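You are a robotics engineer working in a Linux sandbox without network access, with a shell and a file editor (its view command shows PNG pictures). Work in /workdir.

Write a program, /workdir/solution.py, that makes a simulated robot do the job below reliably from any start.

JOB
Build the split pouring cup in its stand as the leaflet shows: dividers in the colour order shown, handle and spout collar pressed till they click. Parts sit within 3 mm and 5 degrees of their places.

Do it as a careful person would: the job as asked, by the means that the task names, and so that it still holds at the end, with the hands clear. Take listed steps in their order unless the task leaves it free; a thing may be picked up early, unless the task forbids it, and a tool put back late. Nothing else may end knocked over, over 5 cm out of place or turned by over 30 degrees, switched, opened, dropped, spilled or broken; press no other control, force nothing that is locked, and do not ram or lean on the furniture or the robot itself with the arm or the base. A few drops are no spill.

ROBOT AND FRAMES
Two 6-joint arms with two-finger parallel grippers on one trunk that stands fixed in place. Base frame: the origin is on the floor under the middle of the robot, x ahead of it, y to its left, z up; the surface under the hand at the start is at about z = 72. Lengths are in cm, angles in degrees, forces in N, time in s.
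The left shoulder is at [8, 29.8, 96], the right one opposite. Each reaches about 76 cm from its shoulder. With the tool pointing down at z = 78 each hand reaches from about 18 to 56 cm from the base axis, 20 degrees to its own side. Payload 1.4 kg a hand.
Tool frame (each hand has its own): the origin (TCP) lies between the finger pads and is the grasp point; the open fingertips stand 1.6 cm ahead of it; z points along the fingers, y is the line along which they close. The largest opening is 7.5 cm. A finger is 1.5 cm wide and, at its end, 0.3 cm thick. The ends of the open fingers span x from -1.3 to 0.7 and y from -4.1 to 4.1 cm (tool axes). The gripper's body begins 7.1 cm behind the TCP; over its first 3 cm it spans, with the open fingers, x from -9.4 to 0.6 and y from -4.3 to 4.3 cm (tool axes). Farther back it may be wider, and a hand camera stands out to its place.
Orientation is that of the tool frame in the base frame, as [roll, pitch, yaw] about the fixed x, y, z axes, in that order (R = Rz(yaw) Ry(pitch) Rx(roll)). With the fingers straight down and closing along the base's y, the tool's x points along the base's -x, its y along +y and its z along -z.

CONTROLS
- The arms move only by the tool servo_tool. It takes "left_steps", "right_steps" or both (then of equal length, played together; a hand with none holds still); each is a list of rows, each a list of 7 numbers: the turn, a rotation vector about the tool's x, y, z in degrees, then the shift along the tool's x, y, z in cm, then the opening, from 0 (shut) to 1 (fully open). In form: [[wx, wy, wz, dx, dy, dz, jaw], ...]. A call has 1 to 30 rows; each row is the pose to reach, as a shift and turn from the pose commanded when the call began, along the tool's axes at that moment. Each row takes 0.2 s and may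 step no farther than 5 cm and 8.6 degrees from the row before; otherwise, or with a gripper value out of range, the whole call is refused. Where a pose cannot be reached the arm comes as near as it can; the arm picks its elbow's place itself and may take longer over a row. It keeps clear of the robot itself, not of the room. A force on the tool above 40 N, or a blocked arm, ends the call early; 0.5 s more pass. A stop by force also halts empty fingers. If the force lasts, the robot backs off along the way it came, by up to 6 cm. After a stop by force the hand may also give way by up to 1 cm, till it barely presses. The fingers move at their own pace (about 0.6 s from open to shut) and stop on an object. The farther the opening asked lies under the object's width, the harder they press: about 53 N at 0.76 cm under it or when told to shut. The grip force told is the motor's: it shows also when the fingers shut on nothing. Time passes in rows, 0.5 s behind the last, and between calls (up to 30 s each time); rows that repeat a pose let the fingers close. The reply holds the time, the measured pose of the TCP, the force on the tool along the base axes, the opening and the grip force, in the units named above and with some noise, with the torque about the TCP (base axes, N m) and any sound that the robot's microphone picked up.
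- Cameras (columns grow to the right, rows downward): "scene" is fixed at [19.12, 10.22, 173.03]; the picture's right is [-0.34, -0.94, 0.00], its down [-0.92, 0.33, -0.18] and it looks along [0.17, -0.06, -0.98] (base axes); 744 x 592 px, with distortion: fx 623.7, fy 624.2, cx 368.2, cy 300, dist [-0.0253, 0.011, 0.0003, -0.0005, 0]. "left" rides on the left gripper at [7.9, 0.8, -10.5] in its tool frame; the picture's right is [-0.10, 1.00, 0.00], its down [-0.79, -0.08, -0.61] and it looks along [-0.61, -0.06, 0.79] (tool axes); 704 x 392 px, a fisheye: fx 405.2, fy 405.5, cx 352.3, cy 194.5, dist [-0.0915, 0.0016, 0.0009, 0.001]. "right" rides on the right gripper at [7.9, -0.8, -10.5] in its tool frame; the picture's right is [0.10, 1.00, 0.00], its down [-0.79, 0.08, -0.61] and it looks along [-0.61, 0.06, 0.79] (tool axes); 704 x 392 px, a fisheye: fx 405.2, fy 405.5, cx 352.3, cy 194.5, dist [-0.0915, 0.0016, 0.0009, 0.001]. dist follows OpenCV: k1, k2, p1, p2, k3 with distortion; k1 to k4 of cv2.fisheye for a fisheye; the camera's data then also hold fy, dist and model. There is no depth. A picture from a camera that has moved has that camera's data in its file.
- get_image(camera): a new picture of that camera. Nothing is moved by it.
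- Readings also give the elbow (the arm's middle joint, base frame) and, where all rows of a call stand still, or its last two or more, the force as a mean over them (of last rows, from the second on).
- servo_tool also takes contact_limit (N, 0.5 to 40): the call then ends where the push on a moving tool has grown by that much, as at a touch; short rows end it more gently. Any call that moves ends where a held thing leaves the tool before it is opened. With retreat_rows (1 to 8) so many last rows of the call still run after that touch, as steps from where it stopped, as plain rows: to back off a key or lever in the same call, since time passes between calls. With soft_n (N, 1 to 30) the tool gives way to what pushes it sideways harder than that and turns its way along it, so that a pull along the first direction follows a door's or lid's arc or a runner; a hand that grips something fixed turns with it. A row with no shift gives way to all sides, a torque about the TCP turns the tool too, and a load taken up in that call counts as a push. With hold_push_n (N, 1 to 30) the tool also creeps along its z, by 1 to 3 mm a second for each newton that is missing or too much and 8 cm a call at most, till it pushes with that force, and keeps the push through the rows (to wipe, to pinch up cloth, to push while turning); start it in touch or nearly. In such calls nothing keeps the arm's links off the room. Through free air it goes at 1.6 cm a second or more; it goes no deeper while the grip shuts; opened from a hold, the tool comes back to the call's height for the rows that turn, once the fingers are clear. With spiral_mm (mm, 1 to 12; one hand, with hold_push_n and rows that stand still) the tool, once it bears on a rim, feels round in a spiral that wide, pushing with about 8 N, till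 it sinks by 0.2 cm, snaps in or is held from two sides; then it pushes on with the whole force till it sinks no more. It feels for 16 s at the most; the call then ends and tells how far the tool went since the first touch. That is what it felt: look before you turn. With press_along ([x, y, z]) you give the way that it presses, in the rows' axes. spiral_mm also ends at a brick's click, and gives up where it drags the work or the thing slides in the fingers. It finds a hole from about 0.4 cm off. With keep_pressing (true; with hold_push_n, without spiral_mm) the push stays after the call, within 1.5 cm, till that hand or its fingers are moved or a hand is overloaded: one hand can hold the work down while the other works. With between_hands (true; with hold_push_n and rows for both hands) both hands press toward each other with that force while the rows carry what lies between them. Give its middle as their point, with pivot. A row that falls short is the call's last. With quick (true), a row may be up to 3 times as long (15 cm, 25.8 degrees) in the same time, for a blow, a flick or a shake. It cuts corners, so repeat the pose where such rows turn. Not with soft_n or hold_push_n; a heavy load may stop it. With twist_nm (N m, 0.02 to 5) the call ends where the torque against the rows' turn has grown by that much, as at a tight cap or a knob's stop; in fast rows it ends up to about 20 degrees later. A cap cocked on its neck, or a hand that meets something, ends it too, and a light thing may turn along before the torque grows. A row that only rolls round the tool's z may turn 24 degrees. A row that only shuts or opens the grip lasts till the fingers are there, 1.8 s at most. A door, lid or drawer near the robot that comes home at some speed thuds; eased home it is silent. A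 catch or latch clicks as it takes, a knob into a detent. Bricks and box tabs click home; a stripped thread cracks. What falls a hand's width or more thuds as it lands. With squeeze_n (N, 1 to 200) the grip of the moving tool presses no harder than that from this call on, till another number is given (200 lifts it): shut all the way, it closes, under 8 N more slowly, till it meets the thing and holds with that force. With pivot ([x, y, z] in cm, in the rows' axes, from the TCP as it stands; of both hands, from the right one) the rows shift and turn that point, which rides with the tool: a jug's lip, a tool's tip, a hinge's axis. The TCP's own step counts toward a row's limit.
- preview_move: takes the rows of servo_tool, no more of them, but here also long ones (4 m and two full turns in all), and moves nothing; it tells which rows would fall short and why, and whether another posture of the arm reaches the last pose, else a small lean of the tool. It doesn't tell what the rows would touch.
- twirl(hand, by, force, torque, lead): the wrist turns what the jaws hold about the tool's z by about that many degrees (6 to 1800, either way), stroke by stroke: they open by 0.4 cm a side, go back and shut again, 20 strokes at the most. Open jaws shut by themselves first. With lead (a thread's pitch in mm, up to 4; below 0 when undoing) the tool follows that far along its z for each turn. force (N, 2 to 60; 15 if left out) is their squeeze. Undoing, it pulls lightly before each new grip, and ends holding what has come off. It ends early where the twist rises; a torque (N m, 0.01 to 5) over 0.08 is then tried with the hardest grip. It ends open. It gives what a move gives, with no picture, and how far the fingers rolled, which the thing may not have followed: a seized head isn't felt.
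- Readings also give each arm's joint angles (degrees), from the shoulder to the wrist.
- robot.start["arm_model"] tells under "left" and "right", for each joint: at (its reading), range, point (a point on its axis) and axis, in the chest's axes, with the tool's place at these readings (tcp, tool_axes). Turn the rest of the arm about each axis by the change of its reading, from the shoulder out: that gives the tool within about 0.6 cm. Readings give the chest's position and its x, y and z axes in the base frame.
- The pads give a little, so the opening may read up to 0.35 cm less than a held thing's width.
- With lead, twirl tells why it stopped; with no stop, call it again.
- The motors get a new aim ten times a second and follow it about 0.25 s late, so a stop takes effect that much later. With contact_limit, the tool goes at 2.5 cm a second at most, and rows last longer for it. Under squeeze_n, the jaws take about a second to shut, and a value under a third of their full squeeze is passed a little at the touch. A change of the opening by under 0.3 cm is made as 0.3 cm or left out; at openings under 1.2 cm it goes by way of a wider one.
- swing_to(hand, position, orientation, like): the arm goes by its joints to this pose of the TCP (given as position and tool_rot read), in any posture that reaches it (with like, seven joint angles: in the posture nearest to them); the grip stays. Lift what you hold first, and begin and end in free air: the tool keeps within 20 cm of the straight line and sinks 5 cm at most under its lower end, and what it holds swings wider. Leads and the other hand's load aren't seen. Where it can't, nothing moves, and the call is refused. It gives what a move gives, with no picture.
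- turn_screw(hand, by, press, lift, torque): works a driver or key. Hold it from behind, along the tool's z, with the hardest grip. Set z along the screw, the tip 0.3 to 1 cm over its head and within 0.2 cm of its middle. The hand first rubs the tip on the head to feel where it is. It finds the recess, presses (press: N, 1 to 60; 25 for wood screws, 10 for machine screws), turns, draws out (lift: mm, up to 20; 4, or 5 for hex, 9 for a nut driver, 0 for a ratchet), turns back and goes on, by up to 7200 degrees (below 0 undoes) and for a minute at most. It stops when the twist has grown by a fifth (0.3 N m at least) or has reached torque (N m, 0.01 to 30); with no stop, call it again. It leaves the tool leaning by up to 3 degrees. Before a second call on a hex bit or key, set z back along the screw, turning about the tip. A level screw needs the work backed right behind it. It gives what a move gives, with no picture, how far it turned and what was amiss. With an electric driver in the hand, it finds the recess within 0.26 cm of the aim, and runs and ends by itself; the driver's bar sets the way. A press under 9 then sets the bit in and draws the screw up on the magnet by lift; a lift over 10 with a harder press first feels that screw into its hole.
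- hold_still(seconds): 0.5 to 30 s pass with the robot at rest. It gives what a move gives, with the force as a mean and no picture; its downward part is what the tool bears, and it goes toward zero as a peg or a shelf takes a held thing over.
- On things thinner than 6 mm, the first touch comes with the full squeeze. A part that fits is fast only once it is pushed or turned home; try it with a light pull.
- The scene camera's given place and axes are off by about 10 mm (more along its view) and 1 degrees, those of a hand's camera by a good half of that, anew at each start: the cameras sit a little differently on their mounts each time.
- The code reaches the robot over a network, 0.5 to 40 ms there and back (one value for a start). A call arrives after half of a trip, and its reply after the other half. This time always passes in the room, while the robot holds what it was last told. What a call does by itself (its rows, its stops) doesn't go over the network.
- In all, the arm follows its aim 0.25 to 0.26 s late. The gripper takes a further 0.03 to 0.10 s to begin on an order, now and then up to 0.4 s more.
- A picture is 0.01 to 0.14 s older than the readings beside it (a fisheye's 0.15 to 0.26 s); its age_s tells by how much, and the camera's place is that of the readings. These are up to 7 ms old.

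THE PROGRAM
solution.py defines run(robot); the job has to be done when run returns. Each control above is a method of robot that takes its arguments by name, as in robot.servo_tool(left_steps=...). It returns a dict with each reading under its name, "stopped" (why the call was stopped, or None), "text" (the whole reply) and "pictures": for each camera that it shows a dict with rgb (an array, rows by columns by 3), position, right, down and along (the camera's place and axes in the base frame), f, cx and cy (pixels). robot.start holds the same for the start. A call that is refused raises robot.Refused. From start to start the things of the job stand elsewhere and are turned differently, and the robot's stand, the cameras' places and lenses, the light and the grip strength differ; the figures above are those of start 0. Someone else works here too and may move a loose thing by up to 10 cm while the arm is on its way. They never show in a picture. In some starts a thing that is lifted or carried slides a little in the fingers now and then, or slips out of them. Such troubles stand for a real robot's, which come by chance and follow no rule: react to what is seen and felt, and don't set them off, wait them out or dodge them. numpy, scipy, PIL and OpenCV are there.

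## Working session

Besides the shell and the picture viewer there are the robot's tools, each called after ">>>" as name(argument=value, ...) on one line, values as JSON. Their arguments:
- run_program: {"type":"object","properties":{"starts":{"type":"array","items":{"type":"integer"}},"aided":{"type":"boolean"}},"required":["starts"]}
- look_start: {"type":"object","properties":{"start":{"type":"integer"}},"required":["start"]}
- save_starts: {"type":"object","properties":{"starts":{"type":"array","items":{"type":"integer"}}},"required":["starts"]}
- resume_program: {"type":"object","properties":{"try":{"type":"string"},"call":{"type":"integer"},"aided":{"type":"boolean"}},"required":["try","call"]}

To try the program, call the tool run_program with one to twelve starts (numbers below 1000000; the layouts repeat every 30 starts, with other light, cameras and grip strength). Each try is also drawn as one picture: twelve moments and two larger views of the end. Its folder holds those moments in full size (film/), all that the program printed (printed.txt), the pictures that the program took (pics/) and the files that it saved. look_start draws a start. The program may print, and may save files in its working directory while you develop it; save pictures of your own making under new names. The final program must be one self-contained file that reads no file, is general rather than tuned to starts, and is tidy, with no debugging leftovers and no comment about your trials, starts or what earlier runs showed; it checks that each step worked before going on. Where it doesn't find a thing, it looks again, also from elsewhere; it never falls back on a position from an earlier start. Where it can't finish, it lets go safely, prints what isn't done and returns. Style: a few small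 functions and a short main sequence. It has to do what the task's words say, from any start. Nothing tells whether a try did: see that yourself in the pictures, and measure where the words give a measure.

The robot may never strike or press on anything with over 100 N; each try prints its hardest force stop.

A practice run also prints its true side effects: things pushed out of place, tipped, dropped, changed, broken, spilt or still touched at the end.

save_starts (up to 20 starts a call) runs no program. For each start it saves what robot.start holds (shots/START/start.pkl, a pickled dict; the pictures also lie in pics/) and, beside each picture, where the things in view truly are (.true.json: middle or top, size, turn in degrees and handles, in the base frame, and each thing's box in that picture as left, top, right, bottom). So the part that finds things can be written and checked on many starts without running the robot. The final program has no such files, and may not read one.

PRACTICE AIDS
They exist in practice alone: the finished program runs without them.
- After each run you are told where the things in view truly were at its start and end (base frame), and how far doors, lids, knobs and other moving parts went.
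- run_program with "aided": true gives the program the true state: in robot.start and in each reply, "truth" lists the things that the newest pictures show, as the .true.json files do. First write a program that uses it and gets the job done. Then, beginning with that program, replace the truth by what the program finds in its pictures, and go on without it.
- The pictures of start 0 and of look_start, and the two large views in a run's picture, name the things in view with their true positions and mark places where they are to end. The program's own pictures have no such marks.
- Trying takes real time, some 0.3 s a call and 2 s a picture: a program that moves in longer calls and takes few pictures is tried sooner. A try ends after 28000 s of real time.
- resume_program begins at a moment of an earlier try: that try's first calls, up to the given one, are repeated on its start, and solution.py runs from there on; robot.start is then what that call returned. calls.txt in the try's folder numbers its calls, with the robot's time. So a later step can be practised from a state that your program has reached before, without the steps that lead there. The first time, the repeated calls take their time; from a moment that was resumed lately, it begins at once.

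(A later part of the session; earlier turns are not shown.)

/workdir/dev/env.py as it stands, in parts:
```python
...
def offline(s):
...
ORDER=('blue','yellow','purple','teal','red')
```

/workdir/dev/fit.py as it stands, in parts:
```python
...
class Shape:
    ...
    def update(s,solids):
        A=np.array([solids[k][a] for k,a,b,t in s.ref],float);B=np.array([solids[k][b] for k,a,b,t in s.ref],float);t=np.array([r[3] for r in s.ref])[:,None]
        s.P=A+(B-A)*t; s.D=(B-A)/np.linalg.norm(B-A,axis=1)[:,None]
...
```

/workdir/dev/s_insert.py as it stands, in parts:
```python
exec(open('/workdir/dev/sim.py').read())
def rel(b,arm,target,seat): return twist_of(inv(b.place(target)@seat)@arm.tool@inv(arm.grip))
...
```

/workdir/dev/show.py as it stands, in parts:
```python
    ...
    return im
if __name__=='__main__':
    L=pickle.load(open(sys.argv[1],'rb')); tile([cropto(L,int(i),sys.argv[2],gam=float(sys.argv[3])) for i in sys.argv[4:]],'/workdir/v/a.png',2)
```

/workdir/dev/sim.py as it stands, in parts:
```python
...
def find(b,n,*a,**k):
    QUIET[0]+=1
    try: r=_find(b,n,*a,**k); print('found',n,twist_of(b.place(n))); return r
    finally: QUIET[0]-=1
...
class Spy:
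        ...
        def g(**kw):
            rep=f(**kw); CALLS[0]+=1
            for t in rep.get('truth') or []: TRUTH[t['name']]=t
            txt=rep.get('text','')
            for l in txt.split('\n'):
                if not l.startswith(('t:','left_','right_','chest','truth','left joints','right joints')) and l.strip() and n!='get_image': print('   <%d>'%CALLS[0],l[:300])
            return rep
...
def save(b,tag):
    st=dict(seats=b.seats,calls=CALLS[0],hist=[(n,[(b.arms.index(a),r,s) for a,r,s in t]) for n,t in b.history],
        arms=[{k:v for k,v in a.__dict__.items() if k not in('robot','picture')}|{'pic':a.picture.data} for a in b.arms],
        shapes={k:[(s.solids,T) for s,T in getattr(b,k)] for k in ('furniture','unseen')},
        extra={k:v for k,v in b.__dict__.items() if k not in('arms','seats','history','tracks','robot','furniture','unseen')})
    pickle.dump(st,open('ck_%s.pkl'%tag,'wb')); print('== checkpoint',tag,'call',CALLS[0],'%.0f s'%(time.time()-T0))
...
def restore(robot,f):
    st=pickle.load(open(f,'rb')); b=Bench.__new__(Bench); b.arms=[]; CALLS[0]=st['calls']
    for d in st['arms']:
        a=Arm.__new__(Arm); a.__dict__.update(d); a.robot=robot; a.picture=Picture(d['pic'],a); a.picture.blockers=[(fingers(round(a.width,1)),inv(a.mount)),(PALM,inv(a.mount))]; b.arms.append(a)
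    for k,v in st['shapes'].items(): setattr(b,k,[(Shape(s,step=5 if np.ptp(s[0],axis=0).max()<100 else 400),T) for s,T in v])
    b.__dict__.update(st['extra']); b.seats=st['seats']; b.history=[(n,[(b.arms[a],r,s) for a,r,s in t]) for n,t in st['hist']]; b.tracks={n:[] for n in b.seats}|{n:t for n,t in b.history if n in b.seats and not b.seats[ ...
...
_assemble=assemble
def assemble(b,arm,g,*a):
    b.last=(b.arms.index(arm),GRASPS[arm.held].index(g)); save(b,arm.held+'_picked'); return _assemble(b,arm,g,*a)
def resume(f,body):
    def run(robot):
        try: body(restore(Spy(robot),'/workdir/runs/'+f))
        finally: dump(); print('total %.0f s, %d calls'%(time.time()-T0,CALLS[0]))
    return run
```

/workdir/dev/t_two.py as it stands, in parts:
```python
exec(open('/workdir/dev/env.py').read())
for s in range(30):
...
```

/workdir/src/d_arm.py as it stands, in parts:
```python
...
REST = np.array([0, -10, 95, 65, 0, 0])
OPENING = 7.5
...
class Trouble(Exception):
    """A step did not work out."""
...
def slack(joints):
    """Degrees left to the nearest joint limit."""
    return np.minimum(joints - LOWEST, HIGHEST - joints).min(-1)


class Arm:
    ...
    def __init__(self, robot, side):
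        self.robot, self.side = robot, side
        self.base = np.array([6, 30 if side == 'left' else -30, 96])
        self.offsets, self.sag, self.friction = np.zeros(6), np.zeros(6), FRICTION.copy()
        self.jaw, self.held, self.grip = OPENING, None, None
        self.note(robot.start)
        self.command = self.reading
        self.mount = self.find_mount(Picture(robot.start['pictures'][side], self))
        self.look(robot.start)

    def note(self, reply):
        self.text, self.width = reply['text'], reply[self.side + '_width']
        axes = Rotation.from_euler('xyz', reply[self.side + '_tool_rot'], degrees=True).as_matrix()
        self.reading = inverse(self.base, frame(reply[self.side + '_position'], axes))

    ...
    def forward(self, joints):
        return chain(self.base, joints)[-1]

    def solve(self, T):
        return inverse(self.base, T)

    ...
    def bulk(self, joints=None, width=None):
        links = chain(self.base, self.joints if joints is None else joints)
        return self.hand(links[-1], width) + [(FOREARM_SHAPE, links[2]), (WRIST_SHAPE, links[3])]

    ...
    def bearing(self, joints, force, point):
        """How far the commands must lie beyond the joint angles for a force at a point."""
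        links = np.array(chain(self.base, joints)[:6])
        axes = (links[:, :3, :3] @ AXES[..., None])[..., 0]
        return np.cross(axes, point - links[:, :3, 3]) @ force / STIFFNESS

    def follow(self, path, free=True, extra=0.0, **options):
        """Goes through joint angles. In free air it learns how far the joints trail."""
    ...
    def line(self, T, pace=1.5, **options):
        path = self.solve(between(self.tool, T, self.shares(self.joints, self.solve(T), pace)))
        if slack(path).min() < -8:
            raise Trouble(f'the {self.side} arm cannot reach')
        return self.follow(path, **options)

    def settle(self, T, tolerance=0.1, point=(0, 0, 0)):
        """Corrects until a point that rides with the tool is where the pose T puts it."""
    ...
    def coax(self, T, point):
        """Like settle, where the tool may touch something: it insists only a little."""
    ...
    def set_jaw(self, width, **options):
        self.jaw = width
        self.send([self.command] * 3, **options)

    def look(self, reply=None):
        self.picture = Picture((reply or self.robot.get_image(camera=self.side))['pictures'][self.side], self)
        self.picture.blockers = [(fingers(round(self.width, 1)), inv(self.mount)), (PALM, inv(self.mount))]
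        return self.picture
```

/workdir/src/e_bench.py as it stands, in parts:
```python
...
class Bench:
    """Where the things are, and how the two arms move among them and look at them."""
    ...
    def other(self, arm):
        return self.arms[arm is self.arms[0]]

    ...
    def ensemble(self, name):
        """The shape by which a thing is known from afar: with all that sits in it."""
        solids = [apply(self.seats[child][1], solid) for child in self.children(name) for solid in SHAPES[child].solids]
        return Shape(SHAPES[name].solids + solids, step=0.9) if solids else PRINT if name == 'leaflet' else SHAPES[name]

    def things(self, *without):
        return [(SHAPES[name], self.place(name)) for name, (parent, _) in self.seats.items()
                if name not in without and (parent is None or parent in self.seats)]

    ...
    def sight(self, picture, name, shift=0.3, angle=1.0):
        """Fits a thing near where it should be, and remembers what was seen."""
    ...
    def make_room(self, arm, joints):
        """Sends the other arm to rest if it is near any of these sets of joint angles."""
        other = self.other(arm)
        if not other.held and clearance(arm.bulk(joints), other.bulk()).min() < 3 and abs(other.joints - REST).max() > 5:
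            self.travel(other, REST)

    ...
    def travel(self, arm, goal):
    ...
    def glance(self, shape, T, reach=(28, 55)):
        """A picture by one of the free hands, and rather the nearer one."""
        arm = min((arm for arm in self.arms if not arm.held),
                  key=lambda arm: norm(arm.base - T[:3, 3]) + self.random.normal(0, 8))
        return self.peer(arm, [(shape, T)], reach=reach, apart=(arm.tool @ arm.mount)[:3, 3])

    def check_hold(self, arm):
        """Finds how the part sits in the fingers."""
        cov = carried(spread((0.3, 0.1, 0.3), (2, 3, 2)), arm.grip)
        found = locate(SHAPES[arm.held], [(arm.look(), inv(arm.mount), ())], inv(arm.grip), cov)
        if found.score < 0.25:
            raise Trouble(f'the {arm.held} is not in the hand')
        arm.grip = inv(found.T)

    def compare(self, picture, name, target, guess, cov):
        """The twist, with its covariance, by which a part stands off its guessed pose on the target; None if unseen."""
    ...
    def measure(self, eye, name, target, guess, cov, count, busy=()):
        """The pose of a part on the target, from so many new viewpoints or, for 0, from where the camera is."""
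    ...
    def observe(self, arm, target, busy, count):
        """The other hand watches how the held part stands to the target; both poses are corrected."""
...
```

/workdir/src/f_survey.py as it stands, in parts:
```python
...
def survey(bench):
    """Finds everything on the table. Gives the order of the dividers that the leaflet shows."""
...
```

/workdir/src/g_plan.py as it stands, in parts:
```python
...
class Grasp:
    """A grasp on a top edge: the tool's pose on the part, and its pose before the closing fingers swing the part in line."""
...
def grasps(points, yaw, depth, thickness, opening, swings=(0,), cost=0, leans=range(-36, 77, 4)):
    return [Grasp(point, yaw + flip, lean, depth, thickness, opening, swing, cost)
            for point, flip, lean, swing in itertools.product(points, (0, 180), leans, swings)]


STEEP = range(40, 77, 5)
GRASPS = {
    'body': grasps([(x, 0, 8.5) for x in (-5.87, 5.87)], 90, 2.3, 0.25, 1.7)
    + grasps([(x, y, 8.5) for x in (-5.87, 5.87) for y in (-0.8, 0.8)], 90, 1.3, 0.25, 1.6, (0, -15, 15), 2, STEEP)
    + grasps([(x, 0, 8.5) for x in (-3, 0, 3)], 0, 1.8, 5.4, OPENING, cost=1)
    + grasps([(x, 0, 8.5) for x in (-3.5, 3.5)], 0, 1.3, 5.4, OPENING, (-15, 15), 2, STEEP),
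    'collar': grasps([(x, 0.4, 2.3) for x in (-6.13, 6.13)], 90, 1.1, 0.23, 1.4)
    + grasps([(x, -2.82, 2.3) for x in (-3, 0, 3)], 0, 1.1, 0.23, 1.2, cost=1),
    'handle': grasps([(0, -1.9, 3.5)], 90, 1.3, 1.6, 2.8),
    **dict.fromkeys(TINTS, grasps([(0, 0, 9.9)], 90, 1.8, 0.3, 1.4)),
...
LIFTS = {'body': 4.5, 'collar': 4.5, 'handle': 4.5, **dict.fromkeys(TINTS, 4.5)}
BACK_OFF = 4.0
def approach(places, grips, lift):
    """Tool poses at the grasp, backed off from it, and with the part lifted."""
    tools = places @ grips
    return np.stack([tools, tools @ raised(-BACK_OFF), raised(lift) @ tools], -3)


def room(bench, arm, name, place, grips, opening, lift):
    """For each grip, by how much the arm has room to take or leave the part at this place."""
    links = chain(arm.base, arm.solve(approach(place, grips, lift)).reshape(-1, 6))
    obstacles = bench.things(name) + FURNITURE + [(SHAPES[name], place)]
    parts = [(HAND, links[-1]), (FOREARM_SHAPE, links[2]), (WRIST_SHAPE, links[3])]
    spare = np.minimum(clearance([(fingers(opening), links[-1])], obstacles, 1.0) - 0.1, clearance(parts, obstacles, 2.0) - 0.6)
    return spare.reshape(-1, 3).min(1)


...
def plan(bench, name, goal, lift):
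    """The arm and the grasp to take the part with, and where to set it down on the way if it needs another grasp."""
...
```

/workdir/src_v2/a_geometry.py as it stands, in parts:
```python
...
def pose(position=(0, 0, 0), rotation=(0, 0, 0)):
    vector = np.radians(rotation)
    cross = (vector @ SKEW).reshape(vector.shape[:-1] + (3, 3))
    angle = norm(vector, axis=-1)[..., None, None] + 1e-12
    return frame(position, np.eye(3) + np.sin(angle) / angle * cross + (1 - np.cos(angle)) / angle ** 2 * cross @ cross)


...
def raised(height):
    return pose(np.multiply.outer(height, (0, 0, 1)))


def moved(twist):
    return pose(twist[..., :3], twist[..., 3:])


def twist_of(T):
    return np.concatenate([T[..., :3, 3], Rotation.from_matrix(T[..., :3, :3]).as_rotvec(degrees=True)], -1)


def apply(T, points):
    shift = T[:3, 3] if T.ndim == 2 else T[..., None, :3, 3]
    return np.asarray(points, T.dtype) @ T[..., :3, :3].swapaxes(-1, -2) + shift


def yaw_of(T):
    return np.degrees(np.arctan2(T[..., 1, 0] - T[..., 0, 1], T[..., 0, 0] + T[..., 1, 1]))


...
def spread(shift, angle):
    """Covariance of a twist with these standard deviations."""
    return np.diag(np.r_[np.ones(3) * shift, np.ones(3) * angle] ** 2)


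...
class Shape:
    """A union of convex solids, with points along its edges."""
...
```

```bash
cd /workdir; cp -r src src_v3; python3 - <<'E'
import re
p='src/d_arm.py'; s=open(p).read()
s=s.replace("""        self.jaw, self.held, self.grip = OPENING, None, None
""","""        self.jaw, self.held, self.grip, self.clicked = OPENING, None, None, False
""")
s=s.replace("""        self.text, self.width = reply['text'], reply[self.side + '_width']
""","""        self.text, self.width = reply['text'], reply[self.side + '_width']
        self.clicked |= 'snap' in self.text
""")
open(p,'w').write(s)

p='src/g_plan.py'; s=open(p).read()
s=s.replace("""STEEP = range(40, 77, 5)
""","""STEEP = range(40, 77, 5)
COLLAR_ENDS = grasps([(x, 0.4, 2.3) for x in (-6.13, 6.13)], 90, 1.1, 0.23, 1.4)
COLLAR_FRONT = grasps([(x, -2.82, 2.3) for x in (-3, -1, 1, 3)], 0, 1.1, 0.23, 1.2, cost=1)
""")
s=s.replace("""    'collar': grasps([(x, 0.4, 2.3) for x in (-6.13, 6.13)], 90, 1.1, 0.23, 1.4)
    + grasps([(x, -2.82, 2.3) for x in (-3, 0, 3)], 0, 1.1, 0.23, 1.2, cost=1),
""","""    'collar': COLLAR_ENDS + COLLAR_FRONT,
""")
s=s.replace("""    obstacles = bench.things(name) + FURNITURE + [(SHAPES[name], place)]
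""","""    obstacles = bench.things(name) + FURNITURE + [(SHAPES[name], place)]
    obstacles += bench.other(arm).bulk() if bench.other(arm).held else []
""")
s+='''

def handiest(bench, arm, name, choice):
    """The best of these grasps to take hold of the part where it sits, or None."""
    place, grips = bench.place(name), np.array([grasp.T for grasp in choice])
    ease = slack(arm.solve(approach(place, grips, 0))).min(1)
    usable = (ease > 2) & (room(bench, arm, name, place, grips, choice[0].opening, 0) > 0)
    costs = (14 - ease).clip(0) / 2 + [grasp.cost + abs(grasp.T[0, 3]) for grasp in choice]
    return choice[np.where(usable, costs, np.inf).argmin()] if usable.any() else None
'''
open(p,'w').write(s)
E
cat > src/h_handle.py <<'E'
# ---------------------------------------------------------------- handling

def root(bench, name):
    """The thing on the table that the part is, or sits in."""
    parent = bench.seats[name][0]
    return root(bench, parent) if parent else name


def check_place(bench, name):
    """Looks whether a thing still stands where it stood, and finds it anew if not."""
    T = bench.place(name)
    if not any(bench.sight(bench.glance(SHAPES[name], T, (20, 45)), name, 0.5, 2) for _ in range(2)):
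        find_again(bench, name)


def find_again(bench, name):
    T, shape = bench.place(name), bench.ensemble(name)
    size = shape.radius + 8
    bench.unseen = [(Shape([box(-size, size, -size, size, 0, shape.corners[:, 2].max())], step=20), T)]
    del bench.seats[name]
    find(bench, name, [bench.glance(PATCH, T) for _ in range(2)], T[:3, 3], 16)
    bench.unseen = []


def aim(bench, arm, name):
    """From just before the grasp, finds the part in the hand's own picture."""
    picture, (parent, seat) = bench.look(arm), bench.seats[name]
    if parent is None or name in LEVELS:
        return bench.sight(picture, name, 0.4, 2)
    found = bench.compare(picture, name, parent, seat, spread(0.12, (1, 1.5, 1.5)))
    if found:
        bench.put(name, seat @ moved(found[0]), parent)
    return found


def seize(bench, arm, name, grasp):
    """Closes the fingers on the part."""
    arm.set_jaw(grasp.opening)
    bench.make_room(arm, arm.solve(approach(bench.place(name), grasp.take, LIFTS[name])))
    bench.travel(arm, arm.solve(bench.place(name) @ grasp.take @ raised(-BACK_OFF)))
    if not aim(bench, arm, name):
        find_again(bench, root(bench, name))
        raise Trouble(f'the {name} was not where it had been')
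    T = bench.place(name) @ grasp.take
    arm.settle(T @ raised(-BACK_OFF), 0.15)
    arm.line(T)
    arm.settle(T, 0.2)
    arm.set_jaw(0, squeeze_n=20 if grasp.thickness > 3 else 200)
    arm.held, arm.grasp, arm.grip, arm.origin = name, grasp, grasp.T, bench.place(name)


def pick(bench, arm, name, grasp):
    seize(bench, arm, name, grasp)
    del bench.seats[name]
    arm.line(raised(LIFTS[name]) @ arm.tool, free=False)
    bench.check_hold(arm)


def release(bench, arm, T, parent=None):
    """Lets go of the part, which is taken to stay at the pose T on its parent, and backs off."""
    arm.line(arm.tool, free=False)
    arm.set_jaw(arm.grasp.opening)
    bench.put(arm.held, T, parent)
    arm.held = None
    arm.line(arm.tool @ raised(-BACK_OFF), free=False)


def set_down(bench, arm, place):
    """Stands the held part on the table."""
    bench.make_room(arm, arm.solve(approach(place, arm.grip, LIFTS[arm.held])))
    bench.travel(arm, arm.solve(raised(LIFTS[arm.held]) @ place @ arm.grip))
    bench.check_hold(arm)
    arm.settle(raised(1.2) @ place @ arm.grip, 0.2)
    arm.line(raised(-0.7) @ place @ arm.grip, 0.6, free=False)
    T = arm.tool @ inv(arm.grip)
    release(bench, arm, pose((*T[:2, 3], place[2, 3]), (0, 0, yaw_of(T))))


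def miss(bench, arm, target, seat):
    """The twist by which the held part is off its seat."""
    return twist_of(inv(bench.place(target) @ seat) @ arm.tool @ inv(arm.grip))


def hook(arm, home):
    """Offsets from the collar's seat that hang one corner over the rim, draw it against the walls and level it."""
    def offsets(corner):
        tilt = np.array((-6.5 * corner[1], 3 * corner[0], 0))
        return np.array([pose(corner * (6 + out, 2.7 + out, 0) + (0, 0, height), share * tilt) @ pose(-corner * (6, 2.7, 0))
                         for out, height, share in ((0.55, 1.3, 1), (0.55, 0.35, 1), (-0.3, 0.35, 1), (-0.3, 0.25, 0.5),
                                                    (-0.25, 0.2, 0), (0, -0.3, 0))])

    ways = [offsets(np.array((-1 if arm.grip[0, 3] > 0 else 1, side, 0))) for side in (-1, 1)]
    return max(ways, key=lambda way: min(slack(arm.solve(home @ way @ arm.grip)).min(), 4))


def insert(bench, arm, target, seat):
    """Lines the held part up over its seat, as the other hand sees it, and lowers it in."""
    def goal(height, back=0.0):
        return bench.place(target) @ pose((0, -back * (arm.held in ('body', 'handle')), 0)) @ raised(height) @ seat @ arm.grip

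    entry = ENTRIES[arm.held]
    bench.make_room(arm, arm.solve(goal(np.array([0, entry / 2, entry]))))
    bench.travel(arm, arm.solve(goal(entry + 3.5, 1.2)))
    for _ in range(4):
        arm.settle(goal(entry + 0.8 + (arm.held == 'collar'), 1.2), 0.2, inv(arm.grip)[:3, 3])
        bench.check_hold(arm)
        busy = arm.bulk(arm.solve(goal(0)))
        bench.observe(arm, target, busy, 2)
        print('  seen', miss(bench, arm, target, seat))
        if arm.held == 'collar':
            way = hook(arm, bench.place(target) @ seat)
        else:
            arm.settle(goal(entry + 0.5, 0.24), 0.07, inv(arm.grip)[:3, 3])
            bench.observe(arm, target, busy, 0)
            print('  seen', miss(bench, arm, target, seat))
            way = raised(np.array((entry + 0.3, entry - 0.4, entry - 1.2, -0.3)))
        home = bench.place(target) @ seat
        arm.settle(home @ way[0] @ arm.grip, 0.07, inv(arm.grip)[:3, 3])
        for offset in way[1:]:
            arm.coax(home @ offset @ arm.grip, inv(arm.grip)[:3, 3])
            print('  down', twist_of(offset), miss(bench, arm, target, seat))
            if miss(bench, arm, target, seat)[2] > max(offset[2, 3], 0) + 0.8:
                break
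        if miss(bench, arm, target, seat)[2] < 0.45:
            return
        arm.line(goal(entry + 0.8), free=False)
    raise Trouble(f'the {arm.held} does not go into the {target}')


def press(arms, way, points):
    """The hands press at these points, harder and harder, until it clicks or their fingers begin to give."""
    stances = [(arm, arm.joints, arm.width, arm.bearing(arm.joints, way, point)) for arm, point in zip(arms, points)]
    force, done = 0, any(arm.clicked for arm in arms)
    while not done and force < 36 / len(arms):
        force += 3 / len(arms)
        for arm, joints, width, newton in stances:
            done |= bool(arm.follow(np.array([arm.joints] * 3), free=False, extra=force * newton + 0.1 * (joints - arm.joints)))
            done |= arm.clicked or arm.width > width + 0.05
            print('  press', arm.side, force, twist_of(inv(arm.forward(joints)) @ arm.tool), arm.width, arm.clicked)
    for share, (arm, joints, _, newton) in itertools.product((0.6, 0.3, 0), stances):
        arm.follow(joints[None], free=False, extra=share * force * newton)
    return any(arm.clicked for arm in arms)


def click_handle(bench, arm):
    place = bench.place('body') @ HANDLE_SEAT
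    return press([arm], place[:3, :3] @ (0, 0.15, -1), [apply(place, (0, 0, 0.8))])


def click_collar(bench, arm):
    """Presses through the collar's middle. If one end is too weak a hold, the other hand takes the far end or the front."""
    place, down, helper = bench.place('body') @ COLLAR_SEAT, np.array((0, 0, -1)), bench.other(arm)
    if press([arm], down, [place[:3, 3]]):
        return True
    bench.put('collar', COLLAR_SEAT, 'body')
    grasp = handiest(bench, helper, 'collar', [g for g in COLLAR_ENDS if g.T[0, 3] * arm.grip[0, 3] < 0])
    if grasp is None:
        release(bench, arm, COLLAR_SEAT, 'body')
        grasp = handiest(bench, helper, 'collar', COLLAR_FRONT)
    if grasp is None:
        return False
    helper.clicked = False
    seize(bench, helper, 'collar', grasp)
    hands = [hand for hand in bench.arms if hand.held]
    return press(hands, down, [apply(place, hand.grip[:3, 3] * 0.8 * (len(hands) > 1)) for hand in hands])


def seated(bench, eye, name, target, seat):
    """Looks whether the part sits in its place, and notes where it sits if not."""
    for count in (1, 2):
        found = bench.measure(eye, name, target, seat, spread(0.3, 2), count)
        print('  result', name, twist_of(inv(seat) @ found))
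        if (abs(twist_of(inv(seat) @ found)) < (0.45, 0.7, 0.45, 5, 5, 5)).all():
            return True
    bench.put(name, found, target)
    return False


def assemble(bench, arm, target, seat):
    """Fits the held part to its seat and lets go. Tells whether it is home."""
    name, arm.clicked = arm.held, False
    insert(bench, arm, target, seat)
    click = {'handle': click_handle, 'collar': click_collar}.get(name)
    clicked = click and click(bench, arm)
    for hand in bench.arms:
        if hand.held:
            release(bench, hand, seat, target)
    return clicked if click else seated(bench, bench.other(arm), name, target, seat)


def install(bench, name, target, seat):
    """Brings a part to its seat, by way of the table if it needs another grasp."""
    for _ in range(8):
        try:
            check_place(bench, root(bench, name))
            arm, grasp, stage = plan(bench, name, bench.place(target) @ seat, ENTRIES[name] + 3.5)
            print('plan', name, arm.side, twist_of(grasp.take), stage is not None and twist_of(stage))
            pick(bench, arm, name, grasp)
            if stage is not None:
                set_down(bench, arm, stage)
            elif assemble(bench, arm, target, seat):
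                return
        except Trouble as trouble:
            print('TROUBLE', trouble)
            if any(arm.held for arm in bench.arms):
                raise
    raise Trouble(f'the {name} could not be brought to its place')


def run(robot):
    bench = Bench(robot)
    order = survey(bench)
    install(bench, 'body', 'stand', BODY_SEAT)
    for colour, groove in zip(order, GROOVES):
        install(bench, colour, 'body', groove)
    install(bench, 'handle', 'body', HANDLE_SEAT)
    install(bench, 'collar', 'body', COLLAR_SEAT)
    for arm in bench.arms:
        bench.travel(arm, REST)
E
python3 - <<'E'
p='/workdir/dev/sim.py'; s=open(p).read()
s=s.replace("""def assemble(b,arm,g,*a):
    b.last=(b.arms.index(arm),GRASPS[arm.held].index(g)); save(b,arm.held+'_picked'); return _assemble(b,arm,g,*a)""","""def assemble(b,arm,*a):
    save(b,arm.held+'_picked'); return _assemble(b,arm,*a)""")
s=s.replace("""if k not in('robot','picture')}|{'pic':a.picture.data}""","""if k not in('robot','picture','grasp')}|{'pic':a.picture.data,'gr':getattr(a,'grasp',None) and a.grasp.__dict__}""")
s=s.replace("""a.__dict__.update(d); a.robot=robot;""","""a.clicked=False; a.__dict__.update(d); a.robot=robot; a.grasp=Grasp.__new__(Grasp); a.grasp.__dict__.update(d.get('gr') or {'opening':1.4});""")
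open(p,'w').write(s)
E
cat > solution.py <<'E'
exec(open('/workdir/dev/sim.py').read())
_press=press; N=[0]
def press(arms,way,points):
    N[0]+=1
    return False if N[0]==1 else _press(arms,way,points)
def go(b):
    arm=[a for a in b.arms if a.held][0]
    print(assemble(b,arm,'body',COLLAR_SEAT))
    for arm in b.arms: b.travel(arm,REST)
run=resume('024_start3/ck_collar_picked.pkl',go)
E
```

```text
(no output)
```

>>> resume_program(try="024_start3", call=411)

```text
start 3: the program ran to its end; ended at 688 s after 57 calls; force stops 0; side effects: none; picture: runs/027_start3/film.png
truly, at the start (base frame, cm): split cup body middle [64.2, 9.3, 76.2], turned -125.0 degrees; blue divider middle [45.5, 7.3, 77.5], turned -134.0 degrees; yellow divider middle [40.4, 2.2, 77.5], turned -134.0 degrees; purple divider middle [37.9, -0.4, 77.5], turned -134.0 degrees; teal divider middle [48.0, 9.9, 77.5], turned -134.0 degrees; red divider middle [42.9, 4.7, 77.5], turned -134.0 degrees; cup handle middle [34.7, -3.8, 78.1], turned -134.0 degrees; spout collar middle [56.3, 19.7, 73.4], turned 60.0 degrees; divider holder middle [41.1, 2.9, 76.1], turned -134.0 degrees; cup stand middle [49.1, -8.1, 74.1], turned -135.0 degrees; split cup leaflet middle [60.3, -24.6, 85.3], turned -133.0 degrees; yellow painting t-shirt middle [18.6, -40.6, 72.2], its own corners (two of the hem, then the upper outer ends) [[23.3, -68.7, 72.2], [46.8, -45.2, 72.2], [28.4, -14.6, 72.3], [-7.3, -50.3, 72.3]], the middle of its top edge [4.3, -26.2, 72.2], 100% lying open
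truly, at the end (base frame, cm): split cup body middle [48.8, -7.7, 77.4], turned -135.0 degrees; blue divider middle [51.9, -5.4, 78.5], turned -135.0 degrees; yellow divider middle [50.6, -6.8, 78.5], turned -135.0 degrees; purple divider middle [49.2, -8.2, 78.5], turned -135.0 degrees; teal divider middle [47.9, -9.6, 78.5], turned -135.0 degrees; red divider middle [46.6, -10.9, 78.5], turned -135.0 degrees; cup handle middle [45.4, -4.4, 77.8], turned -135.0 degrees; spout collar middle [50.3, -9.3, 82.3], turned -135.0 degrees; split cup leaflet middle [60.3, -24.6, 85.3], turned -133.0 degrees; yellow painting t-shirt middle [18.6, -40.6, 72.2], its own corners (two of the hem, then the upper outer ends) [[23.3, -68.7, 72.2], [46.8, -45.2, 72.2], [28.4, -14.6, 72.3], [-7.3, -50.3, 72.3]], the middle of its top edge [4.3, -26.2, 72.2], 100% lying open; cup stand middle [49.1, -8.1, 74.1], turned -135.0 degrees; divider holder middle [41.0, 2.9, 76.1], turned -135.0 degrees
== checkpoint collar_picked call 411 0 s
   f000 <416> l collar 188 0.42 [ 0.   -0.04  0.09 -0.09 -0.07 -0.12]
   f001 <418> r body 125 0.62 [-0.03 -0.41 -0.11  0.05  0.39  0.51]
   f002 <418> r collar 138 0.55 [-0.21 -0.11 -0.37 -0.42  0.15 -0.14]
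   f003 <420> r body 143 0.64 [-0.04  0.17  0.09 -0.44  0.47 -0.13]
   f004 <420> r collar 175 0.46 [-0.25 -0.25 -0.42 -0.06  0.34 -0.02]
  seen [-0.24 -0.07  2.   -0.42 -0.1  -0.31]
  down [-0.57 -0.59  0.97  6.5  -3.    0.  ] [-0.5  -0.6   0.9   6.37 -3.03 -0.  ]
  down [ 0.28  0.26  0.97  6.5  -3.    0.  ] [ 0.24  0.2   1.05  6.28 -2.96  0.09]
  down [ 0.3   0.29  0.56  3.25 -1.5   0.  ] [ 0.27  0.17  0.63  2.87 -1.6   0.06]
  down [0.25 0.25 0.2  0.   0.   0.  ] [ 0.3   0.14  0.23 -0.32 -0.21 -0.01]
  down [ 0.   0.  -0.3  0.   0.   0. ] [0.05 0.13 0.15 0.49 0.02 0.04]
   f005 <446> r collar 225 0.58 [ 0.02 -0.17 -0.06 -0.47  0.05  0.93]
  press right 3.0 [ 0.04 -0.02  0.04 -0.18  0.09  0.1 ] 0.19 False
  press right 6.0 [ 0.08  0.03  0.1  -0.29  0.19  0.1 ] 0.19 False
  press right 9.0 [ 0.12  0.1   0.16 -0.39  0.18  0.1 ] 0.19 False
   <460> heard: snap
  press right 12.0 [ 0.16  0.11  0.33 -0.49  0.38  0.1 ] 0.19 True
True
total 84 s, 468 calls
```

```bash
cd /workdir; cat > dev/t_plan.py <<'E'
exec(open('/workdir/dev/env.py').read())
for s in map(int,sys.argv[1:]):
    b=offline(s); out=[]
    for n,t,seat in [('body','stand',BODY_SEAT)]+[(c,'body',g) for c,g in zip(ORDER,GROOVES)]+[('handle','body',HANDLE_SEAT),('collar','body',COLLAR_SEAT)]:
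        goal=b.place(t)@seat; seq=[]
        try:
            for _ in range(5):
                arm,g,stage=plan(b,n,goal,ENTRIES[n]+3.5)
                e=min(slack(arm.solve(approach(b.place(n),g.take,LIFTS[n]))).min(),slack(arm.solve(approach(goal if stage is None else stage,g.T,ENTRIES[n]+3.5 if stage is None else 4.5))).min())
                seq.append('%s%d/%d'%(arm.side[0],np.degrees(np.arccos(-g.T[2,2])),e))
                if stage is None: break
                b.put(n,stage)
        except Trouble as e: seq.append('FAIL')
        out.append(n[:2]+':'+'>'.join(seq)); b.put(n,seat,t)
    print(s,' '.join(out),flush=True)
E
export OMP_NUM_THREADS=1; python3 dev/t_plan.py $(seq 0 14) > v/p1.txt & python3 dev/t_plan.py $(seq 15 29) > v/p2.txt; wait; cat v/p1.txt v/p2.txt
```

```text
0 bo:l36/13>l20/19 bl:l28/20 ye:l28/21 pu:l28/18 te:l28/21 re:l28/21 ha:l16/24 co:l12/23>l20/17
1 bo:l32/13>l28/23 bl:l32/17 ye:l32/21 pu:l32/19 te:l28/16 re:l28/18 ha:l16/20 co:l20/14
2 bo:l40/6 bl:l36/15 ye:l36/17 pu:l32/14 te:l32/19 re:l32/23 ha:l16/15 co:l36/23
3 bo:l36/17 bl:l36/15 ye:l36/17 pu:l36/18 te:l36/19 re:l36/19 ha:l20/21 co:l12/21>l32/15
4 bo:l40/5>l8/13>l32/24 bl:l44/23 ye:l40/15 pu:l40/19 te:l40/22 re:l40/24 ha:l24/23 co:l16/15>l32/18
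5 bo:r40/25 bl:l48/23 ye:l48/17 pu:l48/15 te:l48/23 re:l48/20 ha:r16/17 co:l44/23
6 bo:l60/19>l45/10 bl:l48/21 ye:l44/14 pu:l44/20 te:l44/24 re:l40/16 ha:l28/23 co:l24/13>l24/13>l36/22
7 bo:l50/13 bl:l40/21 ye:l40/14 pu:l36/13 te:l36/15 re:l36/17 ha:l20/18 co:l32/21
8 bo:l32/17>l32/15 bl:l36/15 ye:l36/17 pu:l36/18 te:l36/19 re:l36/19 ha:l20/21 co:l32/15
9 bo:l65/19>r56/19 bl:FAIL ye:l48/16 pu:l48/19 te:l48/21 re:l48/22 ha:l32/22 co:l32/16>l16/17>l44/22
10 bo:l24/18>l40/17 bl:l48/22 ye:l48/18 pu:l48/12 te:l52/18 re:l56/23 ha:l32/15 co:l8/14>l40/17
11 bo:l70/11>r50/16 bl:l64/10 ye:FAIL pu:FAIL te:l60/14 re:l60/13 ha:l44/17 co:FAIL
12 bo:l40/16>l36/16 bl:l44/17 ye:l48/25 pu:l48/21 te:l48/11 re:l52/17 ha:l32/24 co:l40/23
13 bo:r65/14 bl:l40/21 ye:l40/23 pu:l36/13 te:l36/15 re:l36/17 ha:l20/18 co:l32/21
14 bo:r64/16 bl:l40/21 ye:l40/23 pu:l36/13 te:l36/15 re:l36/17 ha:l20/18 co:l32/21
15 bo:l50/15>l24/18 bl:l28/15 ye:l28/18 pu:l28/19 te:l28/20 re:l28/21 ha:l16/23 co:l20/18
16 bo:l48/17>l20/21 bl:l32/17 ye:l32/21 pu:l32/22 te:l28/16 re:l28/18 ha:l16/20 co:l24/13>l28/13
17 bo:l65/19>l55/7 bl:l48/21 ye:l44/14 pu:l44/10 te:l44/24 re:l40/17 ha:l28/24 co:l16/16>l36/23
18 bo:l40/10 bl:l40/21 ye:l40/23 pu:l36/13 te:l36/15 re:l36/17 ha:l20/18 co:l32/21
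19 bo:l28/8>l28/20 bl:l32/17 ye:l32/21 pu:l32/25 te:l28/16 re:l28/18 ha:l16/20 co:l24/17>l28/15
20 bo:l52/11>l32/12>r24/17 bl:l40/9 ye:l40/15 pu:l40/19 te:l40/22 re:l40/24 ha:l24/23 co:l8/15>l32/18
21 bo:l44/13>r36/15 bl:l48/19 ye:l48/18 pu:l48/17 te:l48/23 re:l48/20 ha:r28/13 co:l16/12>l44/18
22 bo:FAIL bl:l48/13 ye:l48/16 pu:l48/18 te:l48/17 re:l48/16 ha:l32/22 co:l8/13>l44/21
23 bo:l65/7>l32/19 bl:l36/14 ye:l36/10 pu:l32/14 te:l32/19 re:l32/17 ha:l16/15 co:l48/14
24 bo:l52/13>l36/14 bl:l44/19 ye:l40/15 pu:l40/14 te:l40/22 re:l40/19 ha:l24/23 co:l8/17>l32/18
25 bo:l28/15 bl:l28/15 ye:l28/18 pu:l28/19 te:l28/20 re:l28/21 ha:l16/23 co:l20/18
26 bo:l28/15 bl:l28/15 ye:l28/18 pu:l28/16 te:l28/20 re:l28/21 ha:l12/15 co:l8/21>l20/16
27 bo:l55/16>l36/13 bl:l40/21 ye:l40/18 pu:l36/13 te:l36/15 re:l36/17 ha:l20/18 co:l12/14>l32/21
28 bo:FAIL bl:l48/13 ye:FAIL pu:l44/3 te:l44/6 re:l48/22 ha:l32/22 co:l32/23>l48/21
29 bo:l45/13>l32/16>l32/19 bl:l40/21 ye:l40/23 pu:l36/13 te:l36/15 re:l36/17 ha:l20/18 co:l32/21
```

```bash
cd /workdir; cat > dev/t_why.py <<'E'
exec(open('/workdir/dev/env.py').read())
def table(b,n,place,lift,take):
    ch=GRASPS[n]; G=np.array([g.take if take else g.T for g in ch])
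    for arm in b.arms:
        q=arm.solve(approach(place,G,lift)); m=np.minimum(q-LOWEST,HIGHEST-q).min(1); e=m.min(1)
        rm=np.array([room(b,arm,n,place,G[k:k+1],ch[k].opening,lift)[0] if e[k]>-6 else -9 for k in range(len(ch))])
        print('  ',arm.side[0],' '.join('%d:%s%d/%d(j%d)%+.1f'%(k,'',np.degrees(np.arccos(-G[k][2,2])),e[k],m[k].argmin(),rm[k]) for k in range(len(ch)) if e[k]>-6))
if __name__=='__main__':
  for s in (9,11,28):
    b=offline(s); b.put('body',BODY_SEAT,'stand'); print(s)
    for c in ('teal','blue','yellow','purple'): print(c); table(b,c,b.place(c),4.5,1)
    for g in (0,4): print('groove',g); table(b,'blue',b.place('body')@GROOVES[g],11.6,0)
E
OMP_NUM_THREADS=1 python3 dev/t_why.py | cut -c1-420
```

```text
9
teal
   l 11:8/5(j3)+0.4 12:12/14(j3)+0.4 13:16/22(j3)+0.4 14:20/30(j3)+0.4 15:24/37(j3)+0.4 16:28/44(j3)+0.4 17:32/49(j2)+0.4 18:36/43(j2)+0.4 19:40/37(j2)+0.4 20:44/31(j2)+0.4 21:48/26(j2)+0.4 22:52/22(j2)+0.4 23:56/17(j2)+0.4 24:60/13(j2)+0.4 25:64/10(j2)+0.4 26:68/7(j2)+0.4 27:72/3(j3)+0.4
   r 
blue
   l 10:4/-2(j3)+0.4 11:8/8(j3)+0.4 12:12/16(j3)+0.4 13:16/24(j3)+0.4 14:20/31(j3)+0.4 15:24/38(j3)+0.4 16:28/45(j3)+0.4 17:32/46(j2)+0.4 18:36/40(j2)+0.4 19:40/34(j2)+0.4 20:44/29(j2)+0.4 21:48/24(j2)+0.4 22:52/19(j2)+0.4 23:56/14(j2)+0.4 24:60/10(j2)+0.4 25:64/7(j2)+0.4 26:68/4(j2)+0.4 27:72/1(j3)+0.4
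   r 
yellow
   l 10:4/0(j3)+0.4 11:8/9(j3)+0.4 12:12/18(j3)+0.4 13:16/25(j3)+0.4 14:20/33(j3)+0.4 15:24/40(j3)+0.4 16:28/47(j3)+0.4 17:32/44(j2)+0.4 18:36/37(j2)+0.4 19:40/32(j2)+0.4 20:44/26(j2)+0.4 21:48/21(j2)+0.4 22:52/16(j2)+0.4 23:56/12(j2)+0.4 24:60/8(j2)+0.4 25:64/4(j2)+0.4 26:68/1(j2)+0.4 27:72/-1(j3)+0.4
   r 15:24/-4(j3)+0.4 16:28/-1(j3)+0.4 17:32/0(j3)+0.4 18:36/2(j3)+0.4 19:40/3(j3)+0.4 20:44/4(j3)+0.4 21:48/4(j3)+0.4 22:52/4(j3)+0.4 23:56/3(j3)+0.4 24:60/1(j3)+0.4 25:64/-1(j3)+0.4 29:36/5(j3)+0.4 30:32/5(j3)+0.4 31:28/4(j3)+0.4 32:24/3(j3)+0.4 33:20/2(j3)+0.4 34:16/0(j3)+0.4 35:12/-1(j3)+0.4 36:8/-4(j3)+0.4
purple
   l 10:4/0(j3)+0.4 11:8/9(j3)+0.4 12:12/17(j3)+0.4 13:16/25(j3)+0.4 14:20/32(j3)+0.4 15:24/40(j3)+0.4 16:28/47(j3)+0.4 17:32/44(j2)+0.4 18:36/38(j2)+0.4 19:40/32(j2)+0.4 20:44/27(j2)+0.4 21:48/21(j2)+0.4 22:52/17(j2)+0.4 23:56/12(j2)+0.4 24:60/8(j2)+0.4 25:64/5(j2)+0.4 26:68/2(j2)+0.4 27:72/-1(j3)+0.4
   r 9:0/-4(j3)+0.4 10:4/-1(j3)+0.4 11:8/1(j3)+0.4 12:12/3(j3)+0.4 13:16/5(j3)+0.4 14:20/7(j3)+0.4 15:24/9(j3)+0.4 16:28/11(j3)+0.4 17:32/12(j3)+0.4 18:36/13(j3)+0.4 19:40/14(j3)+0.4 20:44/14(j3)+0.4 21:48/14(j3)+0.4 22:52/13(j4)+0.4 23:56/9(j4)+0.4 24:60/5(j4)+0.4 25:64/1(j4)+0.4 26:68/-2(j4)+0.4 29:36/15(j3)+0.4 30:32/15(j3)+0.4 31:28/14(j3)+0.4 32:24/13(j3)+0.4 33:20/12(j3)+0.4 34:16/11(j3)+0.4 35:12/9(j3)+0.4 36:
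groove 0
   l 21:48/13(j2)-0.1 22:52/25(j2)-0.6 23:56/34(j2)-1.1 24:60/41(j2)-1.4 25:64/44(j3)-1.6 26:68/36(j3)-1.7 27:72/27(j3)-1.2 28:76/19(j3)-1.2
   r 
groove 4
   l 20:44/8(j2)+0.1 21:48/22(j2)-0.6 22:52/32(j2)-1.2 23:56/40(j2)-1.3 24:60/47(j2)-1.1 25:64/41(j3)-1.3 26:68/32(j3)-1.8 27:72/24(j3)-1.6 28:76/15(j3)-1.6
   r 18:36/-3(j3)+0.4 19:40/0(j3)+0.4 20:44/3(j3)+0.1 21:48/7(j3)-0.6 22:52/10(j3)-1.2 23:56/9(j4)-1.3 24:60/5(j4)-1.1 25:64/1(j4)-1.3 26:68/-2(j4)-1.8 29:36/6(j3)+0.1 30:32/4(j3)+0.2 31:28/1(j3)+0.4 32:24/-1(j3)+0.4 33:20/-4(j3)+0.4
11
teal
   l 11:8/0(j3)+0.4 12:12/11(j3)+0.4 13:16/20(j3)+0.4 14:20/28(j3)+0.4 15:24/36(j3)+0.4 16:28/43(j3)+0.4 17:32/51(j3)+0.4 18:36/45(j2)+0.4 19:40/39(j2)+0.4 20:44/33(j2)+0.4 21:48/28(j2)+0.4 22:52/23(j2)+0.4 23:56/18(j2)+0.4 24:60/14(j2)+0.4 25:64/11(j2)+0.4 26:68/8(j2)+0.4 27:72/3(j3)+0.4
   r 
blue
   l 11:8/1(j3)+0.4 12:12/12(j3)+0.4 13:16/21(j3)+0.4 14:20/29(j3)+0.4 15:24/36(j3)+0.4 16:28/44(j3)+0.4 17:32/50(j2)+0.4 18:36/44(j2)+0.4 19:40/38(j2)+0.4 20:44/32(j2)+0.4 21:48/27(j2)+0.4 22:52/22(j2)+0.4 23:56/17(j2)+0.4 24:60/13(j2)+0.4 25:64/10(j2)+0.4 26:68/7(j2)+0.4 27:72/2(j3)+0.4
   r 15:24/-5(j3)+0.4 16:28/-1(j3)+0.4 17:32/0(j3)+0.4 18:36/2(j3)+0.4 19:40/4(j3)+0.4 20:44/5(j3)+0.4 21:48/5(j3)+0.4 22:52/5(j3)+0.4 23:56/4(j3)+0.4 24:60/2(j3)+0.4 25:64/0(j3)+0.4 26:68/-4(j3)+0.4 29:36/6(j3)+0.4 30:32/6(j3)+0.4 31:28/5(j3)+0.4 32:24/3(j3)+0.4 33:20/2(j3)+0.4 34:16/0(j3)+0.4 35:12/-2(j3)+0.4 36:8/-4(j3)+0.4
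yellow
   l 11:8/0(j3)+0.4 12:12/11(j3)+0.4 13:16/20(j3)+0.4 14:20/28(j3)+0.4 15:24/36(j3)+0.4 16:28/43(j3)+0.4 17:32/51(j3)+0.4 18:36/45(j2)+0.4 19:40/39(j2)+0.4 20:44/33(j2)+0.4 21:48/28(j2)+0.4 22:52/23(j2)+0.4 23:56/18(j2)+0.4 24:60/14(j2)+0.4 25:64/11(j2)+0.4 26:68/8(j2)+0.4 27:72/3(j3)+0.4
   r 6:12/-3(j3)+0.4 7:8/0(j3)+0.4 8:4/2(j3)+0.4 9:0/5(j3)+0.4 10:4/7(j3)+0.4 11:8/9(j3)+0.4 12:12/11(j3)+0.4 13:16/13(j3)+0.4 14:20/15(j3)+0.4 15:24/17(j3)+0.4 16:28/18(j3)+0.4 17:32/19(j3)+0.4 18:36/21(j3)+0.4 19:40/22(j3)+0.4 20:44/21(j4)+0.4 21:48/17(j4)+0.4 22:52/13(j4)+0.4 23:56/9(j4)+0.4 24:60/5(j4)+0.4 25:64/1(j4)+0.4 26:68/-2(j4)+0.4 29:36/23(j3)+0.4 30:32/22(j3)+0.4 31:28/21(j3)+0.4 32:24/20(j3)+0.4 33:20/1
purple
   l 11:8/-3(j2)+0.4 12:12/9(j3)+0.4 13:16/19(j3)+0.4 14:20/27(j3)+0.4 15:24/35(j3)+0.4 16:28/42(j3)+0.4 17:32/50(j3)+0.4 18:36/47(j2)+0.4 19:40/41(j2)+0.4 20:44/35(j2)+0.4 21:48/30(j2)+0.4 22:52/25(j2)+0.4 23:56/20(j2)+0.4 24:60/16(j2)+0.4 25:64/13(j2)+0.4 26:68/10(j2)+0.4 27:72/4(j3)+0.4 28:76/-5(j3)-0.9
   r 4:20/-2(j3)+0.4 5:16/0(j3)+0.4 6:12/4(j3)+0.4 7:8/6(j3)+0.4 8:4/9(j3)+0.4 9:0/11(j3)+0.4 10:4/14(j3)+0.4 11:8/16(j3)+0.4 12:12/17(j3)+0.4 13:16/19(j3)+0.4 14:20/21(j3)+0.4 15:24/22(j3)+0.4 16:28/24(j3)+0.4 17:32/25(j3)+0.4 18:36/26(j3)+0.4 19:40/25(j4)+0.4 20:44/21(j4)+0.4 21:48/17(j4)+0.4 22:52/13(j4)+0.4 23:56/9(j4)+0.4 24:60/5(j4)+0.4 25:64/1(j4)+0.4 26:68/-2(j4)+0.4 29:36/24(j5)+0.4 30:32/23(j5)+0.4 31:28/22
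groove 0
   l 24:60/0(j2)+0.4 25:64/15(j2)+0.4 26:68/24(j2)+0.4 27:72/31(j2)+0.4 28:76/31(j3)+0.4
   r 
groove 4
   l 23:56/4(j2)+0.4 24:60/18(j2)+0.4 25:64/27(j2)+0.4 26:68/35(j2)+0.4 27:72/34(j3)+0.4 28:76/26(j3)+0.4
   r 25:64/-1(j2)+0.4 26:68/-1(j4)+0.4 27:72/-5(j4)+0.4
28
teal
   l 12:12/-4(j2)+0.4 13:16/13(j3)+0.4 14:20/23(j3)+0.4 15:24/31(j3)+0.4 16:28/39(j3)+0.4 17:32/47(j3)+0.4 18:36/52(j2)+0.4 19:40/46(j2)+0.4 20:44/40(j2)+0.4 21:48/35(j2)+0.4 22:52/30(j2)+0.4 23:56/25(j2)+0.4 24:60/21(j2)+0.4 25:64/17(j2)+0.4 26:68/14(j2)+0.4 27:72/7(j3)+0.4 28:76/-1(j3)+0.4
   r 
blue
   l 12:12/4(j2)+0.4 13:16/15(j3)+0.4 14:20/25(j3)+0.4 15:24/33(j3)+0.4 16:28/41(j3)+0.4 17:32/48(j3)+0.4 18:36/50(j2)+0.4 19:40/44(j2)+0.4 20:44/38(j2)+0.4 21:48/32(j2)+0.4 22:52/27(j2)+0.4 23:56/23(j2)+0.4 24:60/19(j2)+0.4 25:64/15(j2)+0.4 26:68/12(j2)+0.4 27:72/5(j3)+0.4 28:76/-3(j3)+0.4
   r 
yellow
   l 12:12/6(j3)+0.4 13:16/17(j3)+0.4 14:20/26(j3)+0.4 15:24/34(j3)+0.4 16:28/42(j3)+0.4 17:32/49(j3)+0.4 18:36/48(j2)+0.4 19:40/42(j2)+0.4 20:44/36(j2)+0.4 21:48/31(j2)+0.4 22:52/26(j2)+0.4 23:56/21(j2)+0.4 24:60/17(j2)+0.4 25:64/14(j2)+0.4 26:68/11(j2)+0.4 27:72/4(j3)+0.4 28:76/-5(j3)+0.4
   r 9:0/-3(j3)+0.4 10:4/0(j3)+0.4 11:8/2(j3)+0.4 12:12/4(j3)+0.4 13:16/6(j3)+0.4 14:20/8(j3)+0.4 15:24/10(j3)+0.4 16:28/12(j3)+0.4 17:32/13(j3)+0.4 18:36/14(j3)+0.4 19:40/16(j3)+0.4 20:44/16(j3)+0.4 21:48/16(j3)+0.4 22:52/13(j4)+0.4 23:56/9(j4)+0.4 24:60/5(j4)+0.4 25:64/1(j4)+0.4 26:68/-2(j4)+0.4 29:36/17(j3)+0.4 30:32/16(j3)+0.4 31:28/16(j3)+0.4 32:24/14(j3)+0.4 33:20/13(j3)+0.4 34:16/12(j3)+0.4 35:12/10(j3)+0.4 36
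purple
   l 12:12/5(j3)+0.4 13:16/16(j3)+0.4 14:20/25(j3)+0.4 15:24/33(j3)+0.4 16:28/41(j3)+0.4 17:32/49(j3)+0.4 18:36/49(j2)+0.4 19:40/43(j2)+0.4 20:44/37(j2)+0.4 21:48/32(j2)+0.4 22:52/27(j2)+0.4 23:56/22(j2)+0.4 24:60/18(j2)+0.4 25:64/14(j2)+0.4 26:68/11(j2)+0.4 27:72/5(j3)+0.4 28:76/-4(j3)+0.4
   r 6:12/-2(j3)+0.4 7:8/1(j3)+0.4 8:4/3(j3)+0.4 9:0/6(j3)+0.4 10:4/8(j3)+0.4 11:8/10(j3)+0.4 12:12/12(j3)+0.4 13:16/14(j3)+0.4 14:20/16(j3)+0.4 15:24/17(j3)+0.4 16:28/19(j3)+0.4 17:32/20(j3)+0.4 18:36/21(j3)+0.4 19:40/22(j3)+0.4 20:44/21(j4)+0.4 21:48/17(j4)+0.4 22:52/13(j4)+0.4 23:56/9(j4)+0.4 24:60/5(j4)+0.4 25:64/1(j4)+0.4 26:68/-2(j4)+0.4 29:36/23(j3)+0.4 30:32/23(j3)+0.4 31:28/22(j5)+0.4 32:24/21(j5)+0.4 33:20/
groove 0
   l 21:48/13(j2)+0.4 22:52/25(j2)+0.4 23:56/34(j2)+0.4 24:60/41(j2)+0.4 25:64/44(j3)+0.4 26:68/36(j3)+0.4 27:72/27(j3)+0.4 28:76/19(j3)+0.2
   r 
groove 4
   l 20:44/8(j2)+0.3 21:48/22(j2)-0.1 22:52/32(j2)-0.7 23:56/40(j2)-1.3 24:60/47(j2)-1.5 25:64/41(j3)-2.0 26:68/32(j3)-2.0 27:72/24(j3)-1.7 28:76/15(j3)-1.5
   r 18:36/-3(j3)+0.4 19:40/0(j3)+0.4 20:44/3(j3)+0.3 21:48/7(j3)-0.1 22:52/10(j3)-0.7 23:56/9(j4)-1.3 24:60/5(j4)-1.5 25:64/1(j4)-2.0 26:68/-2(j4)-2.0 29:36/6(j3)-0.9 30:32/4(j3)-0.3 31:28/1(j3)+0.4 32:24/-1(j3)+0.4 33:20/-4(j3)+0.4
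```

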